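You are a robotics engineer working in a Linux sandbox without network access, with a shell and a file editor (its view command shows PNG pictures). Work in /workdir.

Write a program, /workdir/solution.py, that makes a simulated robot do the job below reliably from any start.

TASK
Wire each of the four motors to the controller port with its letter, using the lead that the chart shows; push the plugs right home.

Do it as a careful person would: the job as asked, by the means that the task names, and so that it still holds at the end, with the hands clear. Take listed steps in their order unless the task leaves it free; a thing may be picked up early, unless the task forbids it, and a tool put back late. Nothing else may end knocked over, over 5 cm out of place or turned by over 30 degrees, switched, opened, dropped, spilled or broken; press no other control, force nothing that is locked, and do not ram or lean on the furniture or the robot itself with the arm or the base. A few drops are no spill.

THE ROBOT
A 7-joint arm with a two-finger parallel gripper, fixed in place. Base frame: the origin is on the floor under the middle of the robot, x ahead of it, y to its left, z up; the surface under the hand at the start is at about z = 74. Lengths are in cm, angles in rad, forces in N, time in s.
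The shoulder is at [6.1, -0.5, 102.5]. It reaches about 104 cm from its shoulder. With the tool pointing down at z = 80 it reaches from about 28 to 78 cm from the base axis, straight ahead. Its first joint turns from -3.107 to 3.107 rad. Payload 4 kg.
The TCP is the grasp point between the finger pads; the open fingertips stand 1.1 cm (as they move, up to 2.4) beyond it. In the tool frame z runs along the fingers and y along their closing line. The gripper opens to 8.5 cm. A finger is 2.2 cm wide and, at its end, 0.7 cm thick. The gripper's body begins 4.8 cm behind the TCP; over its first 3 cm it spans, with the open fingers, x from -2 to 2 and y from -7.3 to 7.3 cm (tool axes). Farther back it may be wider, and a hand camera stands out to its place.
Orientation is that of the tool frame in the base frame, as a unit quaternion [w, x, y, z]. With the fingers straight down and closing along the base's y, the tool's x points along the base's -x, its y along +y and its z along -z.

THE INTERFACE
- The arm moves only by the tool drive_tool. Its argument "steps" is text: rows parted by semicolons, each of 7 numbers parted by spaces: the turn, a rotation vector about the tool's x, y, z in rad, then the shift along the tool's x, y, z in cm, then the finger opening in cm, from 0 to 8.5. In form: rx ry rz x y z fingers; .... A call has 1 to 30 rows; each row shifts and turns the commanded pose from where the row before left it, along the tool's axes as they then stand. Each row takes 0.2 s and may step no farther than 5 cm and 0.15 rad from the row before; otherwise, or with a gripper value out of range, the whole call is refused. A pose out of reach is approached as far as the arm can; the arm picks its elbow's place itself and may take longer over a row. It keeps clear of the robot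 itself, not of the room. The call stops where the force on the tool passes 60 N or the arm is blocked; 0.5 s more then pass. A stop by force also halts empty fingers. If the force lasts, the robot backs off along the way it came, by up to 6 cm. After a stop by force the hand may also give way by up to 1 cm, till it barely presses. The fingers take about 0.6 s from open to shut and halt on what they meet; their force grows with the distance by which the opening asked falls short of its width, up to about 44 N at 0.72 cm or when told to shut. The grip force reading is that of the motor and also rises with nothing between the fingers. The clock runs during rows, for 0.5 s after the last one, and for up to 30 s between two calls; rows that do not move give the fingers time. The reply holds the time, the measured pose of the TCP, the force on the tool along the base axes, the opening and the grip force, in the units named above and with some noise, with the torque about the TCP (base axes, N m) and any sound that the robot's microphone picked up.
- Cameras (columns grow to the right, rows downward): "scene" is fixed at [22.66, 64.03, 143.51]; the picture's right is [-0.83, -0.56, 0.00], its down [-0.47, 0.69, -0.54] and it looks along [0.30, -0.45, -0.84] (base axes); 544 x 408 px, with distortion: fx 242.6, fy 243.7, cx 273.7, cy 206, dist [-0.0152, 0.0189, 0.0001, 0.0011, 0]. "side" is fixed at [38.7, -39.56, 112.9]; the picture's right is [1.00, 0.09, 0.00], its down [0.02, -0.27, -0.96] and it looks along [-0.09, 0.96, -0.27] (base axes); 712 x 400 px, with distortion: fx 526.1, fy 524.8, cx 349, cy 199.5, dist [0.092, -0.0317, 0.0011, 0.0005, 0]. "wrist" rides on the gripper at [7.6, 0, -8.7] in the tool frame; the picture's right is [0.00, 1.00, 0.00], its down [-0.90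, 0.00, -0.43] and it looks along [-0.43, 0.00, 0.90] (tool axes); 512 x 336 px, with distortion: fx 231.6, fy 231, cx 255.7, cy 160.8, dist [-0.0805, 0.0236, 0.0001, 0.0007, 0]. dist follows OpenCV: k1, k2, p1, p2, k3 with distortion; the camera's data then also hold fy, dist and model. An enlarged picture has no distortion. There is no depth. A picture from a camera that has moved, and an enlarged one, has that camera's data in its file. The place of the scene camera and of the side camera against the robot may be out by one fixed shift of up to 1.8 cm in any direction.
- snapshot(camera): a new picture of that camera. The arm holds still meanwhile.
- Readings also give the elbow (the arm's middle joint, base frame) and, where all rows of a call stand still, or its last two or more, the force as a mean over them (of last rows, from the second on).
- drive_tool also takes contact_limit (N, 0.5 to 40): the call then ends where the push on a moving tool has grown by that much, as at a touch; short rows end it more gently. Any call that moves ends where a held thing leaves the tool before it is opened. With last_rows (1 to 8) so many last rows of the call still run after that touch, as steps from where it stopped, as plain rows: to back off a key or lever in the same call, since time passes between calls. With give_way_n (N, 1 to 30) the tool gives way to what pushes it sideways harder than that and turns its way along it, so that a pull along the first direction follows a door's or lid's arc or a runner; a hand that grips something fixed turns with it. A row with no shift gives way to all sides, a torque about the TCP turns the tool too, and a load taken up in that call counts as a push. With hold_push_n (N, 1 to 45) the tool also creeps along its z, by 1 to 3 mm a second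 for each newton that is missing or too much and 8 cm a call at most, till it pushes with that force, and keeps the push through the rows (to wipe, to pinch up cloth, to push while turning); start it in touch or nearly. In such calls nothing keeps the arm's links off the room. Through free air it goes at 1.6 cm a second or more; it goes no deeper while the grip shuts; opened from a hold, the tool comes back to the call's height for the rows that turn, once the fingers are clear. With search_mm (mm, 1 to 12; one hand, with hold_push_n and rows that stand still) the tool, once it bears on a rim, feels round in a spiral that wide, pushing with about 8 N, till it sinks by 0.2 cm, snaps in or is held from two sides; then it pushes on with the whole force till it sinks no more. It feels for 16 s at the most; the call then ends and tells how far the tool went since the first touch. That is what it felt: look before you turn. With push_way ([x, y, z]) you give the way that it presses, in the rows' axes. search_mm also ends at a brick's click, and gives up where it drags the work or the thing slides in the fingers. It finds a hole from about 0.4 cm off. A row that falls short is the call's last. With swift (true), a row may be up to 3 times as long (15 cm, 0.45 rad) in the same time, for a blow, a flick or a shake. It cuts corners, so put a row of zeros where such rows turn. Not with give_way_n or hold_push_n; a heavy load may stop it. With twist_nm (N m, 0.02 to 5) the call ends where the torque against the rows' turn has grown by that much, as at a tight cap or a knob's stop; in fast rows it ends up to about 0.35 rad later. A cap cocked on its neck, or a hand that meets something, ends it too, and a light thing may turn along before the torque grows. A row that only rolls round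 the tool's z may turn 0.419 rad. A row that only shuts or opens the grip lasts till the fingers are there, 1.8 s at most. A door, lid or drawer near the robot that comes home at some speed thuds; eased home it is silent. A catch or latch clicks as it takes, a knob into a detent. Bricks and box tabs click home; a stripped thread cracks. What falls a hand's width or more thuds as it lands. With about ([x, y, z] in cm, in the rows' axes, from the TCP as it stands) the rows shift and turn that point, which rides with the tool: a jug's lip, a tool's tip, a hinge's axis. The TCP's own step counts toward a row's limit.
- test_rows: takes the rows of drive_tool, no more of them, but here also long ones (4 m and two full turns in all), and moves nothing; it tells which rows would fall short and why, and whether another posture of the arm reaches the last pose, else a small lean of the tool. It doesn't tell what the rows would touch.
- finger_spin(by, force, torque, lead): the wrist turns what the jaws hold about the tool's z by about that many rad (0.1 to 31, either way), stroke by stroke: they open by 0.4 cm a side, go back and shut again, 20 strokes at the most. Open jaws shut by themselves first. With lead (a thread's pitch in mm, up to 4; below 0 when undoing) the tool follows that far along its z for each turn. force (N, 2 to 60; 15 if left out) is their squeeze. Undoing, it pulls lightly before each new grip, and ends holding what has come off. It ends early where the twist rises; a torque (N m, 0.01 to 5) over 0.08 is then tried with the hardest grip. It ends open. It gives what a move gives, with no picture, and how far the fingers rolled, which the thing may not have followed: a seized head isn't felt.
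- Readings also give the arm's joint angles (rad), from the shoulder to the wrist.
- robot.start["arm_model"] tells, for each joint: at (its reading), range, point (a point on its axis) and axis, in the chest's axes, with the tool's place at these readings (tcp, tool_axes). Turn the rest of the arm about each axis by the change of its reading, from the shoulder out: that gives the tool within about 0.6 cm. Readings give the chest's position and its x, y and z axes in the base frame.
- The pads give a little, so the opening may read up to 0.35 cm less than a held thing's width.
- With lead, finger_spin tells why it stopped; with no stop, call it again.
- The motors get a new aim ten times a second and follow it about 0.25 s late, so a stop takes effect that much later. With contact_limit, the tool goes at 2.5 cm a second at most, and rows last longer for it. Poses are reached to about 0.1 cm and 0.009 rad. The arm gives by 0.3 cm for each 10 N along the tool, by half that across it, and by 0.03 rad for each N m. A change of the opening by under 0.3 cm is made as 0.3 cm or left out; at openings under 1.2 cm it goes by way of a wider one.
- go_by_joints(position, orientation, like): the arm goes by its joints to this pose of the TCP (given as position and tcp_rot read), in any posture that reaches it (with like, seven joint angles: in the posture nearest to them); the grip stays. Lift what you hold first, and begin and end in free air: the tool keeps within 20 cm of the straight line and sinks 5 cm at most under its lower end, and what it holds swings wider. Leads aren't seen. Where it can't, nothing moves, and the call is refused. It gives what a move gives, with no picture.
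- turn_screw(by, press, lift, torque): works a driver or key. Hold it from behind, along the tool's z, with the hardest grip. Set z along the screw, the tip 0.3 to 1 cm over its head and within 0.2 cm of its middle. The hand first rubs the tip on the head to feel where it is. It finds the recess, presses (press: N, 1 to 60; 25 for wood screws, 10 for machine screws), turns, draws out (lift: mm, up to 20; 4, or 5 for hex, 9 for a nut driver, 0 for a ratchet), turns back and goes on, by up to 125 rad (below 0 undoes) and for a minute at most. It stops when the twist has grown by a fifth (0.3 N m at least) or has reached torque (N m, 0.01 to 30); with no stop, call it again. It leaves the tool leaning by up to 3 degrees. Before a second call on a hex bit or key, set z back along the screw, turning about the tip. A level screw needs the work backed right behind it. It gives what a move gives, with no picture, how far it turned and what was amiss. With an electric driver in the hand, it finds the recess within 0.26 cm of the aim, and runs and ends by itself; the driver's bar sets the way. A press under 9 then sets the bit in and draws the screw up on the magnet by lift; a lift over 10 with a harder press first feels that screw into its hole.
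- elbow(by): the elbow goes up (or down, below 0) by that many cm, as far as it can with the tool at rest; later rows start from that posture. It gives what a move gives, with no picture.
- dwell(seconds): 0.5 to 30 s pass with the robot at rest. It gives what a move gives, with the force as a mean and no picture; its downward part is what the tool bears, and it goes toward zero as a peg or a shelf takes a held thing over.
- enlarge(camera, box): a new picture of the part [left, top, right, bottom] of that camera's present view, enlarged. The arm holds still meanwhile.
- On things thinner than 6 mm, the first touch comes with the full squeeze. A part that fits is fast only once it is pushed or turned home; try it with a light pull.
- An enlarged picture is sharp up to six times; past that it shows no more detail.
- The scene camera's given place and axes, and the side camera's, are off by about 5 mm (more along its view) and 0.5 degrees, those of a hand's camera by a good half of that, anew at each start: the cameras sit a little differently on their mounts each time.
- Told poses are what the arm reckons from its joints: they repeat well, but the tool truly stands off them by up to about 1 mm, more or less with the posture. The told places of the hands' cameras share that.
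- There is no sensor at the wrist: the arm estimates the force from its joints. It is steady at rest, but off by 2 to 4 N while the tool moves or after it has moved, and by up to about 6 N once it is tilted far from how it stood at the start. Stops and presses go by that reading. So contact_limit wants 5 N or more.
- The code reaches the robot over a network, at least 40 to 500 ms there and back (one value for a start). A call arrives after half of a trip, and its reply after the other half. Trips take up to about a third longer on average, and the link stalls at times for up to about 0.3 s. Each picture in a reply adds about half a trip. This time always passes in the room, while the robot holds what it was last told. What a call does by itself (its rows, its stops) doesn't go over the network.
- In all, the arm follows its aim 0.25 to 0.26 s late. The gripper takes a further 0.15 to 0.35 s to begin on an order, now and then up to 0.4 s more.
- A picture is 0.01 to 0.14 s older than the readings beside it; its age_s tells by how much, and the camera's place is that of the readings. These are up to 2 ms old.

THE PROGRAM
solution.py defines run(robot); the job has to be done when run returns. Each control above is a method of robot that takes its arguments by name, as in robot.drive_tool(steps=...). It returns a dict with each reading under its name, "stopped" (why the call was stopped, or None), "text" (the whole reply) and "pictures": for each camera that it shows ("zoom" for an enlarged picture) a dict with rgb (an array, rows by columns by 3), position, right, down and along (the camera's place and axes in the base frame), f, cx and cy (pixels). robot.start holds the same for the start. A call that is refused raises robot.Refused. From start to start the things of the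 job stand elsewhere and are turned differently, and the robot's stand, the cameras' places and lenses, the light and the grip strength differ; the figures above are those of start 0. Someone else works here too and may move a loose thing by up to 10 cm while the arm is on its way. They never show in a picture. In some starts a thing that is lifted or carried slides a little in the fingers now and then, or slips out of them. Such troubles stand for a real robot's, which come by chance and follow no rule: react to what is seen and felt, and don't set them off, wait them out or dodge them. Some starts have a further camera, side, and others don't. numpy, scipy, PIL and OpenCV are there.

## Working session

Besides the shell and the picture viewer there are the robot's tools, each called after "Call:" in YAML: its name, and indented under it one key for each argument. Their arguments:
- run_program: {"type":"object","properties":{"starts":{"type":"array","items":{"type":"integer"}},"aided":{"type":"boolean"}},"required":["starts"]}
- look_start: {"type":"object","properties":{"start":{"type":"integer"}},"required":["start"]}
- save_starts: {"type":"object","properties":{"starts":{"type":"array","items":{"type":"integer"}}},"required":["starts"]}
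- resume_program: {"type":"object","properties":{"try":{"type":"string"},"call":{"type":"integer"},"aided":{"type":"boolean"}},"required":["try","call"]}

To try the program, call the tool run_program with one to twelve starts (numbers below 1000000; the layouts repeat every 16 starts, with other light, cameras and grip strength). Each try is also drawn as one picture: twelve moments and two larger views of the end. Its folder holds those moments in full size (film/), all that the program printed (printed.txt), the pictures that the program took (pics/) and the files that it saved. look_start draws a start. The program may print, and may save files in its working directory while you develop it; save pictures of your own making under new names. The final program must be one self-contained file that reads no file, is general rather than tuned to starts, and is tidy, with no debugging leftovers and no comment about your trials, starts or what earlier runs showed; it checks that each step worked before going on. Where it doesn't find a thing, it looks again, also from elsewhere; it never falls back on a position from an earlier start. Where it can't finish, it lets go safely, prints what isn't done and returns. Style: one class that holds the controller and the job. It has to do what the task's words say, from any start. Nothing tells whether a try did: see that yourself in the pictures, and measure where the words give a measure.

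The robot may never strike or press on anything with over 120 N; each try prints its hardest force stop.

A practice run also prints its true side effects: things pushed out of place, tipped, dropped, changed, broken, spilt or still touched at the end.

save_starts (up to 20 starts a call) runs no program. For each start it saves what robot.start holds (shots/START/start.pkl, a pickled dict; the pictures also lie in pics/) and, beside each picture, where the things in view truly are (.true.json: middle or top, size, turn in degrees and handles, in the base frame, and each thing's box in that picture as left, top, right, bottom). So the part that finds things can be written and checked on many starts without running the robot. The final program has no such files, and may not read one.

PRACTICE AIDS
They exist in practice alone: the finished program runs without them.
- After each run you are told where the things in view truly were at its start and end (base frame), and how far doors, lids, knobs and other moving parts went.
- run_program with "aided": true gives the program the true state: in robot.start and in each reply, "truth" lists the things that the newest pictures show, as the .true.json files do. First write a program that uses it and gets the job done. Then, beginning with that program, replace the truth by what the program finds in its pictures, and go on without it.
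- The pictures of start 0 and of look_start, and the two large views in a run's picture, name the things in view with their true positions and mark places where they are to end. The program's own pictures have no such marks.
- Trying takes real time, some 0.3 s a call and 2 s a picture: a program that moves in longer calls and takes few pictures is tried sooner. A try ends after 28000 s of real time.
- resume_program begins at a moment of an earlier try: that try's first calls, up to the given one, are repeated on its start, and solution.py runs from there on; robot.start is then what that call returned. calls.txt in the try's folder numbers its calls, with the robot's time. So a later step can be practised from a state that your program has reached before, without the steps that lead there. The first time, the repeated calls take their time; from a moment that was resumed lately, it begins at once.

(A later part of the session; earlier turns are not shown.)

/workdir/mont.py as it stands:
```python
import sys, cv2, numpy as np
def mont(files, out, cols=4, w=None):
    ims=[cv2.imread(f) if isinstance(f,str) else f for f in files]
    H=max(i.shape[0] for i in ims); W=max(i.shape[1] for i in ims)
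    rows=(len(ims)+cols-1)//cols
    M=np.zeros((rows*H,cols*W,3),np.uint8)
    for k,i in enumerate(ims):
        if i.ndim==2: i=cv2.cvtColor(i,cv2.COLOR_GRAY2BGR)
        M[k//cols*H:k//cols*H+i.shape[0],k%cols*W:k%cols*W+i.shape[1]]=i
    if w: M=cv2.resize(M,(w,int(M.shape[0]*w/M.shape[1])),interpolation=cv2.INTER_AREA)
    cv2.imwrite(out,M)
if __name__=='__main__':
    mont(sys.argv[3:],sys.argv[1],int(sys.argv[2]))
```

```bash
cd /workdir && python3 mont.py v/a.png 2 shots/0/pics/*scene.png shots/6/pics/*scene.png shots/3/pics/*scene.png shots/10/pics/*scene.png; ls shots/0/pics; cat runs/007_start6/printed.txt | head -80; cat runs/008_start6/printed.txt | cut -c1-260 | head -70
```

```text
000_scene.json
000_scene.png
000_scene.true.json
000_side.json
000_side.png
000_side.true.json
000_wrist.json
000_wrist.png
000_wrist.true.json
go [48.  12.5 90. ] -> [47.98, 12.46, 89.96] [0.0, 0.001, 1.0, -0.001] [1.5, 0.1, -1.5] 3.19 None []
go [50.92 22.02 82.68] -> [50.95, 22.01, 82.66] [0.124, -0.045, 0.991, 0.002] [-1.4, -2.4, -2.1] 3.19 None []
go [50.92 22.02 76.68] -> [50.94, 21.97, 76.63] [0.124, -0.045, 0.991, 0.004] [0.3, -2.2, -2.5] 3.19 None []
go [50.92 22.02 76.68] -> [50.93, 22.02, 76.66] [0.124, -0.045, 0.991, 0.004] [0.5, -2.4, -2.6] 1.6 None []
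go [50.92 22.02 80.68] -> [50.91, 21.98, 80.64] [0.124, -0.045, 0.991, 0.004] [0.3, -1.9, -1.5] 1.6 None []
go [48 22 86] -> [48.02, 21.98, 86.03] [0.125, 0.0, 0.992, 0.002] [0.5, -0.6, -4.0] 1.6 None []
[([50.8, 33.2, 74.7], -85.0, 90, [74.0, 75.5]), ([48.9, 22.0, 83.9], -90.0, 90, [83.3, 84.6])]
go [47 22 96] -> [46.97, 22.03, 96.02] [0.125, 0.0, 0.992, 0.002] [-0.2, -1.7, -2.7] 1.6 None []
[([50.5, 34.1, 74.9], 32.0, 87, [73.9, 75.8]), ([47.9, 22.0, 93.9], -90.0, 90, [93.3, 94.5])]
go [ 46  22 106] -> [45.99, 21.92, 106.08] [0.124, 0.0, 0.992, 0.0] [-0.4, -0.6, -3.3] 1.6 None []
[([48.3, 32.1, 75.8], 46.0, 47, [73.7, 77.8]), ([46.9, 22.0, 104.0], -90.0, 90, [103.4, 104.6])]
go [ 45  22 116] -> [44.99, 22.04, 116.09] [0.124, 0.0, 0.992, 0.001] [-0.7, -1.0, -4.6] 1.6 None []
[([44.7, 29.4, 82.2], 62.0, 23, [79.9, 84.5]), ([45.9, 22.0, 114.0], -90.0, 90, [113.4, 114.6])]
go [ 45   0 116] -> [45.0, 0.03, 115.99] [0.124, 0.0, 0.992, 0.001] [-1.5, -0.3, -2.4] 1.6 None []
[([38.4, -3.4, 80.8], 80.0, 5, [78.6, 83.0]), ([45.9, 0.0, 113.9], -90.0, 90, [113.3, 114.5])]
go [ 45   0 108] -> [44.96, -0.02, 108.03] [0.124, 0.0, 0.992, 0.0] [-0.3, -1.6, -1.6] 1.6 None []
[([39.3, 3.2, 76.1], 66.0, 30, [73.8, 78.3]), ([45.8, 0.0, 106.0], -90.0, 90, [105.4, 106.6])]
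go [ 46  -8 100] -> [45.98, -8.01, 100.0] [0.124, 0.0, 0.992, 0.001] [0.3, -1.8, -1.9] 1.6 None []
[([38.9, 1.9, 75.1], 63.0, 72, [73.7, 76.6]), ([46.8, -8.0, 98.0], -90.0, 90, [97.4, 98.6])]
go [ 48 -16  90] -> [47.91, -16.0, 90.07] [0.123, 0.0, 0.992, 0.001] [-0.8, -1.1, -1.2] 1.6 None []
[([39.1, 1.7, 74.9], -13.0, 90, [74.0, 75.8]), ([48.8, -16.0, 88.0], -90.0, 90, [87.4, 88.6])]
go [ 50 -23  81] -> [49.92, -22.99, 81.03] [0.123, 0.0, 0.992, 0.001] [0.2, 0.3, -1.4] 1.6 None []
[([40.3, 1.3, 74.6], -20.0, 89, [74.0, 75.3]), ([50.8, -23.0, 79.0], -90.0, 90, [78.4, 79.6])]
go [ 48.  -23.   76.8] -> [47.89, -22.96, 76.8] [0.123, 0.001, 0.992, 0.001] [2.7, -1.5, -3.4] 1.6 None []
go [ 48.  -23.   76.8] -> [47.91, -22.96, 76.81] [0.123, 0.0, 0.992, 0.0] [2.8, -1.5, -3.5] 3.19 None []
go [ 48.  -23.   86.8] -> [47.9, -22.94, 86.86] [0.123, 0.0, 0.992, 0.0] [0.6, -1.7, -3.4] 3.19 None []
go [48 18 86] -> [47.96, 17.98, 86.06] [0.123, 0.0, 0.992, 0.0] [0.1, -2.7, 1.3] 3.19 None []
go [44.72  7.09 82.68] -> [44.58, 7.21, 82.67] [0.125, -0.059, 0.99, 0.008] [0.0, -1.2, -2.2] 3.19 None []
go [44.72  7.09 76.68] -> [44.62, 7.19, 76.69] [0.125, -0.059, 0.99, 0.008] [0.5, -0.7, -2.1] 3.19 None []
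go [44.72  7.09 76.68] -> [44.62, 7.2, 76.71] [0.125, -0.059, 0.99, 0.008] [0.7, -0.7, -2.2] 1.6 None []
go [44.72  7.09 80.68] -> [44.63, 7.21, 80.69] [0.125, -0.059, 0.99, 0.008] [1.9, -2.1, -1.5] 1.6 None []
go [48  0 82] -> [47.9, 0.05, 81.97] [0.125, 0.001, 0.992, 0.001] [0.9, -2.9, -1.9] 1.6 None []
[([44.3, 18.0, 74.6], -61.0, 90, [74.0, 75.2]), ([48.8, 0.1, 79.9], -90.0, 90, [79.3, 80.5])]
go [ 48 -10  82] -> [47.95, -9.86, 81.98] [0.125, 0.001, 0.992, 0.0] [-0.4, -1.8, -2.1] 1.6 None []
[([44.4, 16.1, 74.6], -28.0, 90, [74.0, 75.2]), ([48.9, -9.9, 79.9], -90.0, 90, [79.3, 80.5])]
go [ 48 -20  82] -> [47.89, -19.86, 81.96] [0.125, 0.001, 0.992, 0.001] [0.9, -0.7, -2.0] 1.6 None []
[([41.8, 4.3, 74.6], -32.0, 90, [74.0, 75.2]), ([48.8, -19.9, 79.9], -90.0, 90, [79.3, 80.5])]
go [ 48 -30  82] -> [47.88, -29.94, 81.93] [0.125, 0.001, 0.992, 0.001] [0.3, -1.4, -3.4] 1.6 None []
[([38.9, -2.3, 74.7], -9.0, 87, [74.0, 75.4]), ([48.8, -29.9, 79.8], -90.0, 90, [79.2, 80.4])]
go [ 48   0 100] -> [47.94, 0.03, 99.96] [0.127, 0.002, 0.992, 0.001] [0.2, -1.9, -1.7] 8.52 None []
       [0.646, 0.162, 0.754, 1.915, -0.176, 0.859, -2.957] [1.047, -6.283] [12.22, 3.81, 143.91]
TEST {'stopped': None, 'text': 'every row is in reach', 'every row is in reach': '', 'truth': [{'name': 'blue lead', 'centre': [41.4, 26.8, 74.3], 'corners': [[36.8, 29.9, 74.2], [37.4, 22.7, 74.2], [49.8, 21.9, 74.6], [48.9, 32.9, 74.6]], 'top_z': 74.6}, {'na
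TEST {'stopped': None, 'text': 'would fall short: row 2, 3 (row 2: joint 6, 7 at its end (1 is at the shoulder); short by 0.9 cm and 0.087 rad; another posture of the arm reaches the last pose)', 'would fall short': 'row 2, 3 (row 2: joint 6, 7 at its end (1 i
TEST {'stopped': None, 'text': 'would fall short: row 3 (row 3: joint 7 at its end (1 is at the shoulder); short by 9.6 cm and 0.0 rad; no clear posture reaches the last pose from here; it does with the tool turned by [0.0, -0.524, 0.0] rad about the base axes
TEST {'stopped': None, 'text': 'would fall short: row 2 (row 2: joint 7 at its end (1 is at the shoulder); short by 2.1 cm and 0.017 rad; no clear posture reaches the last pose from here; it does with the tool turned by [0.0, -0.262, 0.0] rad about the base ax
go [45  0 90] -> [45.01, 0.0, 89.95] [0.119, 0.295, 0.947, -0.038] [1.9, -1.2, -0.8] 8.52 None []
       [1.08, 0.574, 1.363, 2.142, -0.709, 0.744, -3.063] [0.524, -6.283] [17.89, 20.1, 137.5]
go [45  0 90] -> [44.97, 0.07, 90.0] [0.11, 0.477, 0.87, -0.059] [0.3, -2.3, -2.1] 8.52 None []
       [1.079, 1.19, 1.911, 2.07, -1.094, 1.417, -3.063] [0.0, -6.283] [25.78, 34.01, 117.61]
go [45  0 90] -> [44.98, -0.05, 89.97] [0.104, 0.558, 0.821, -0.07] [-1.2, 0.0, -0.4] 8.52 None []
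       [0.834, 1.63, 2.361, 2.023, -1.251, 2.049, -3.054] [0.0, -6.283] [35.38, 29.99, 99.49]
go [45  0 90] -> [44.85, -0.06, 89.97] [0.104, 0.561, 0.818, -0.069] [-0.7, -0.7, -0.6] 8.52 None []
       [0.834, 1.63, 2.361, 2.025, -1.248, 2.049, -3.061] [0.0, -6.283] [35.38, 29.99, 99.49]
go [45  0 90] -> [44.89, -0.1, 90.06] [0.12, -0.295, 0.947, 0.038] [-0.3, -0.5, -1.7] 8.52 None []
       [0.815, 1.082, 1.869, 2.145, -1.234, 1.641, -1.147] [1.92, -6.283] [32.7, 26.3, 121.7]
go [ 45   0 108] -> [44.85, -0.14, 108.05] [0.12, -0.293, 0.948, 0.037] [-0.7, -2.7, -2.5] 8.52 None []
       [0.983, 0.71, 2.023, 1.758, -0.888, 1.728, -1.524] [1.745, -5.236] [22.68, 22.39, 134.0]
clock: 25.8
position: [45.02, 0.02, 107.97]
tcp_rot: [0.128, 0.0, 0.992, -0.001]
force: [0.1, -2.5, -0.4]
torque: [0.36, 0.1, 0.06]
width: 8.52
gripper_force: 0.0
joint angles: [1.056, 0.846, 2.175, 1.796, 2.218, -1.717, 1.054]
elbow: [22.99, 26.98, 129.99]
chest position: [-0.0, 0.01, 102.48]
chest axes: [[1.0, 0.0, 0.0], [0.0, 1.0, 0.0], [0.0, 0.0, 1.0]]
go [45  0 90] -> [44.77, 0.01, 90.01] [0.123, 0.0, 0.992, 0.001] [-0.3, -1.5, -1.1] 8.52 None []
       [0.974, 1.068, 1.894, 2.189, 1.92, -1.452, 1.306] [4.363, -2.967] [28.01, 30.0, 122.21]
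go [45  0 85] -> [44.83, -0.01, 85.03] [0.089, -0.676, 0.726, 0.087] [-2.4, -1.8, -1.9] 8.52 None []
       [0.637, 0.934, 1.417, 2.011, 2.021, -1.429, 2.74] [5.934, -1.222] [34.1, 19.51, 127.01]
go [45  0 85] -> [44.85, -0.03, 85.08] [-0.035, 0.955, -0.267, -0.124] [-1.0, -1.5, -2.3] 8.52 None []
       [0.244, 0.632, 0.506, 1.775, 2.719, -1.094, 3.063] [6.283, -0.349] [30.5, 5.5, 136.17]
go [45  0 85] -> [44.87, 0.07, 85.05] [0.12, 0.0, 0.993, 0.0] [-0.7, -3.4, -1.9] 8.52 None []
       [0.801, 0.557, 1.112, 2.25, 2.094, -0.63, 1.058] [4.363, -2.967] [22.49, 15.69, 137.91]
go [45  0 85] -> [44.87, 0.07, 85.09] [0.089, 0.676, 0.726, -0.087] [0.3, -2.7, -1.8] 8.52 None []
       [1.049, 1.047, 1.543, 2.009, 2.206, -1.136, -0.658] [2.618, -4.538] [25.3, 31.31, 123.0]
go [45  0 85] -> [44.86, -0.03, 84.97] [0.03, 0.956, 0.265, -0.124] [0.1, -1.6, -1.6] 8.52 None []
       [0.852, 1.225, 1.628, 1.789, 2.175, -1.581, -1.656] [1.571, -5.585] [33.11, 29.19, 116.1]
go [45  0 85] -> [44.81, 0.03, 85.04] [0.122, 0.0, 0.993, 0.003] [-0.9, -2.2, -2.0] 8.52 None []
       [0.798, 0.555, 1.112, 2.253, 2.084, -0.632, 1.07] [4.363, -2.967] [22.48, 15.59, 137.91]
go [ 48 -30  85] -> [47.8, -30.0, 84.98] [0.121, 0.0, 0.993, 0.003] [0.8, -0.4, -3.9] 8.52 None []
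       [-0.115, 0.775, 0.983, 1.789, 2.094, -0.991, 1.559] [4.712, -2.269] [35.49, -4.2, 132.19]
go [48 30 85] -> [47.76, 30.09, 85.06] [0.122, 0.001, 0.993, -0.001] [0.0, -2.0, -1.9] 8.52 None []
       [1.417, 0.887, 1.197, 1.794, 2.199, -0.899, 0.106] [3.316, -3.665] [12.0, 32.41, 128.57]
go [48 30 85] -> [47.78, 30.02, 85.08] [0.09, 0.677, 0.725, -0.087] [0.6, -1.4, -1.5] 8.52 None []
       [1.342, 1.203, 1.454, 1.395, 2.204, -1.511, -1.492] [1.745, -5.061] [16.09, 38.2, 116.99]
go [70 30 95] -> [69.82, 30.06, 94.91] [0.12, -0.001, 0.993, -0.001] [1.1, -2.8, -2.3] 8.52 None []
       [0.838, 1.047, 1.152, 0.827, 2.25, -1.41, -0.096] [2.967, -3.316] [31.28, 26.7, 122.99]
go [ 48 -30  95] -> [47.84, -29.92, 94.93] [0.102, -0.562, 0.818, 0.075] [-0.2, -1.7, -3.1] 8.52 None []
       [-0.34, 0.721, 0.791, 1.332, 2.457, -1.48, 2.377] [5.76, -0.873] [32.3, -10.1, 133.8]
go [35  0 85] -> [34.81, 0.11, 85.1] [0.122, 0.0, 0.993, 0.0] [-0.2, -2.8, -3.4] 8.52 None []
       [0.571, 0.22, 0.675, 2.532, 2.449, -0.244, 0.737] [3.84, -2.967] [14.41, 4.6, 143.5]
go [ 35   0 105] -> [34.86, 0.06, 90.28] [0.122, 0.0, 0.993, 0.001] [0.0, -2.0, -3.7] 8.52 None []
       [1.269, 0.017, 1.326, 2.447, 3.07, -0.447, 0.115] [4.887, -2.793] [7.4, 1.0, 144.5]
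```

View /workdir/v/a.png

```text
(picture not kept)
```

```bash
cd /workdir && ls runs/004_start6/pics runs/005_start6/pics runs/006_start6/pics | head -80; cat runs/005_start6/calls.txt | cut -c1-160 | head -70; cat t_dims.py
```

```text
runs/004_start6/pics:
000_scene.json
000_scene.png
000_side.json
000_side.png
000_wrist.json
000_wrist.png
003_zoom.json
003_zoom.png
006_zoom.json
006_zoom.png
008_zoom.json
008_zoom.png
011_zoom.json
011_zoom.png
013_zoom.json
013_zoom.png
016_zoom.json
016_zoom.png
018_zoom.json
018_zoom.png
021_zoom.json
021_zoom.png
023_zoom.json
023_zoom.png
026_zoom.json
026_zoom.png
028_zoom.json
028_zoom.png
031_zoom.json
031_zoom.png
033_zoom.json
033_zoom.png
036_zoom.json
036_zoom.png
039_zoom.json
039_zoom.png
043_zoom.json
043_zoom.png

runs/005_start6/pics:
000_scene.json
000_scene.png
000_side.json
000_side.png
000_wrist.json
000_wrist.png
012_wrist.json
012_wrist.png
016_wrist.json
016_wrist.png
018_zoom.json
018_zoom.png
020_wrist.json
020_wrist.png
021_zoom.json
021_zoom.png
024_zoom.json
024_zoom.png
025_zoom.json
025_zoom.png
043_zoom.json
043_zoom.png
044_zoom.json
044_zoom.png
049_zoom.json
049_zoom.png
050_zoom.json
050_zoom.png

runs/006_start6/pics:
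000_scene.json
000_scene.png
000_side.json
000_side.png
000_wrist.json
000_wrist.png
032_zoom.json
032_zoom.png
036_zoom.json
1 2.3 s drive_tool
2 3.4 s drive_tool
3 6.7 s drive_tool
4 8.1 s drive_tool
5 9.0 s drive_tool
6 12.1 s drive_tool
7 13.2 s drive_tool
8 14.8 s drive_tool
9 16.4 s drive_tool
10 16.6 s snapshot
11 18.0 s drive_tool
12 19.0 s drive_tool
13 19.2 s snapshot
14 20.4 s drive_tool
15 20.7 s enlarge
16 21.9 s drive_tool
17 22.1 s snapshot
18 22.4 s enlarge
19 23.5 s drive_tool
20 23.7 s enlarge
21 24.0 s enlarge
22 25.0 s drive_tool
23 25.9 s drive_tool
24 26.8 s drive_tool
25 27.8 s drive_tool
26 28.6 s drive_tool
27 29.6 s drive_tool
28 30.5 s drive_tool
29 31.4 s drive_tool
30 32.3 s drive_tool
31 33.2 s drive_tool
32 34.1 s drive_tool
33 35.0 s drive_tool
34 36.0 s drive_tool
35 36.9 s drive_tool
36 37.8 s drive_tool
37 38.0 s enlarge
38 38.3 s enlarge
39 40.2 s drive_tool
40 41.1 s drive_tool
41 42.2 s drive_tool
42 42.5 s enlarge
43 42.8 s enlarge
import pickle,json,glob
exec(open('src/a_head.py').read()); exec(open('src/b_plug.py').read())
from mont import mont
M=np.array([.054,.203,.214,-.0008,.0081,.0031])
def load(f,m=M):
    p=json.load(open(f.replace('.png','.json')))
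    return dict(rgb=cv2.imread(f)[...,::-1].copy(),pose=nudged((np.array(p['position']),np.array([p['right'],p['down'],p['along']]).T),m),f=p['f'],centre=np.array([p['cx'],p['cy']]))
def draw(v,pl,col):
    im=v['rgb'][...,::-1].copy()
    cs,_=cv2.findContours(mask_of(v,col),cv2.RETR_LIST,cv2.CHAIN_APPROX_NONE); cv2.drawContours(im,cs,-1,(0,0,0),1)
    for u in project(v,place(pl,plug_outline(v,pl))): cv2.circle(im,np.int32(u.round()),1,(255,0,255),-1)
    for u in project(v,place(pl,box_points([0,-TIP[1]/2,-TIP[2]/2],[TIP[0],TIP[1]/2,TIP[2]/2],5))): cv2.circle(im,np.int32(u.round()),2,(0,0,255),-1)
    for u in project(v,place(pl,[[-BODY[0]-SLEEVE,.33,0],[-BODY[0]-SLEEVE,-.33,0]])): cv2.circle(im,np.int32(u.round()),2,(0,255,255),-1)
    return im
if __name__=='__main__':
    fs=sorted(glob.glob('runs/004_start6/pics/*zoom.png'))[-2:]; vs=[load(f) for f in fs]
    R=turn(np.radians(7)*EZ); g=(np.array([46.4,-3,74.6])+1.2*R[:,0],R)
    for L in (2.5,2.6,2.7,2.8):
      for BEVEL in (.08,.12,.16):
        BODY[0]=L; BODY_MIDDLE[0]=-L/2
        pl,q=fit_plug(vs,'green',g,[1,1,.5,.3,.3,.3]); print(L,BEVEL,pl[0].round(2),np.degrees(turn_between(R,pl[1])).round(1),round(q,3))
    BODY[0]=2.6; BODY_MIDDLE[0]=-1.3; BEVEL=.12
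    pl,q=fit_plug(vs,'green',g,[1,1,.5,.3,.3,.3]); ims=[draw(v,pl,'green') for v in vs]
    for f in sorted(glob.glob('runs/005_start6/pics/*zoom.png'))[:3]+sorted(glob.glob('runs/006_start6/pics/*zoom.png'))[2:3]:
        v=load(f); v0=load(f,np.zeros(6)); cam=(np.array([7.6,0,-8.7]),np.array([[0,1,0],[-.9031,0,-.4293],[-.4293,0,.9031]]).T)
        hand=chain(v0['pose'],inverse(cam)); Rr=turn(-.25*EY)@np.diag([-1.,1,-1]); g=chain(hand,(np.array([0,0,2.15])+1.55*Rr.T[:,0],Rr.T))
        pl,q=fit_plug([v],'red',g,[.5,.3,.4,.01,.1,.01]); print(f,local(hand,pl[0]).round(2),pl[0].round(2),np.degrees(turn_between(g[1],pl[1])).round(1),round(q,2)); ims.append(draw(v,pl,'red'))
    mont(ims,'v/a.png',3)
```

```bash
cd /workdir && python3 mont.py v/a.png 3 runs/005_start6/pics/016_wrist.png runs/005_start6/pics/018_zoom.png runs/005_start6/pics/021_zoom.png runs/005_start6/pics/024_zoom.png runs/005_start6/pics/025_zoom.png runs/005_start6/pics/044_zoom.png runs/004_start6/pics/003_zoom.png runs/004_start6/pics/011_zoom.png runs/004_start6/pics/039_zoom.png
```

```text
(no output)
```

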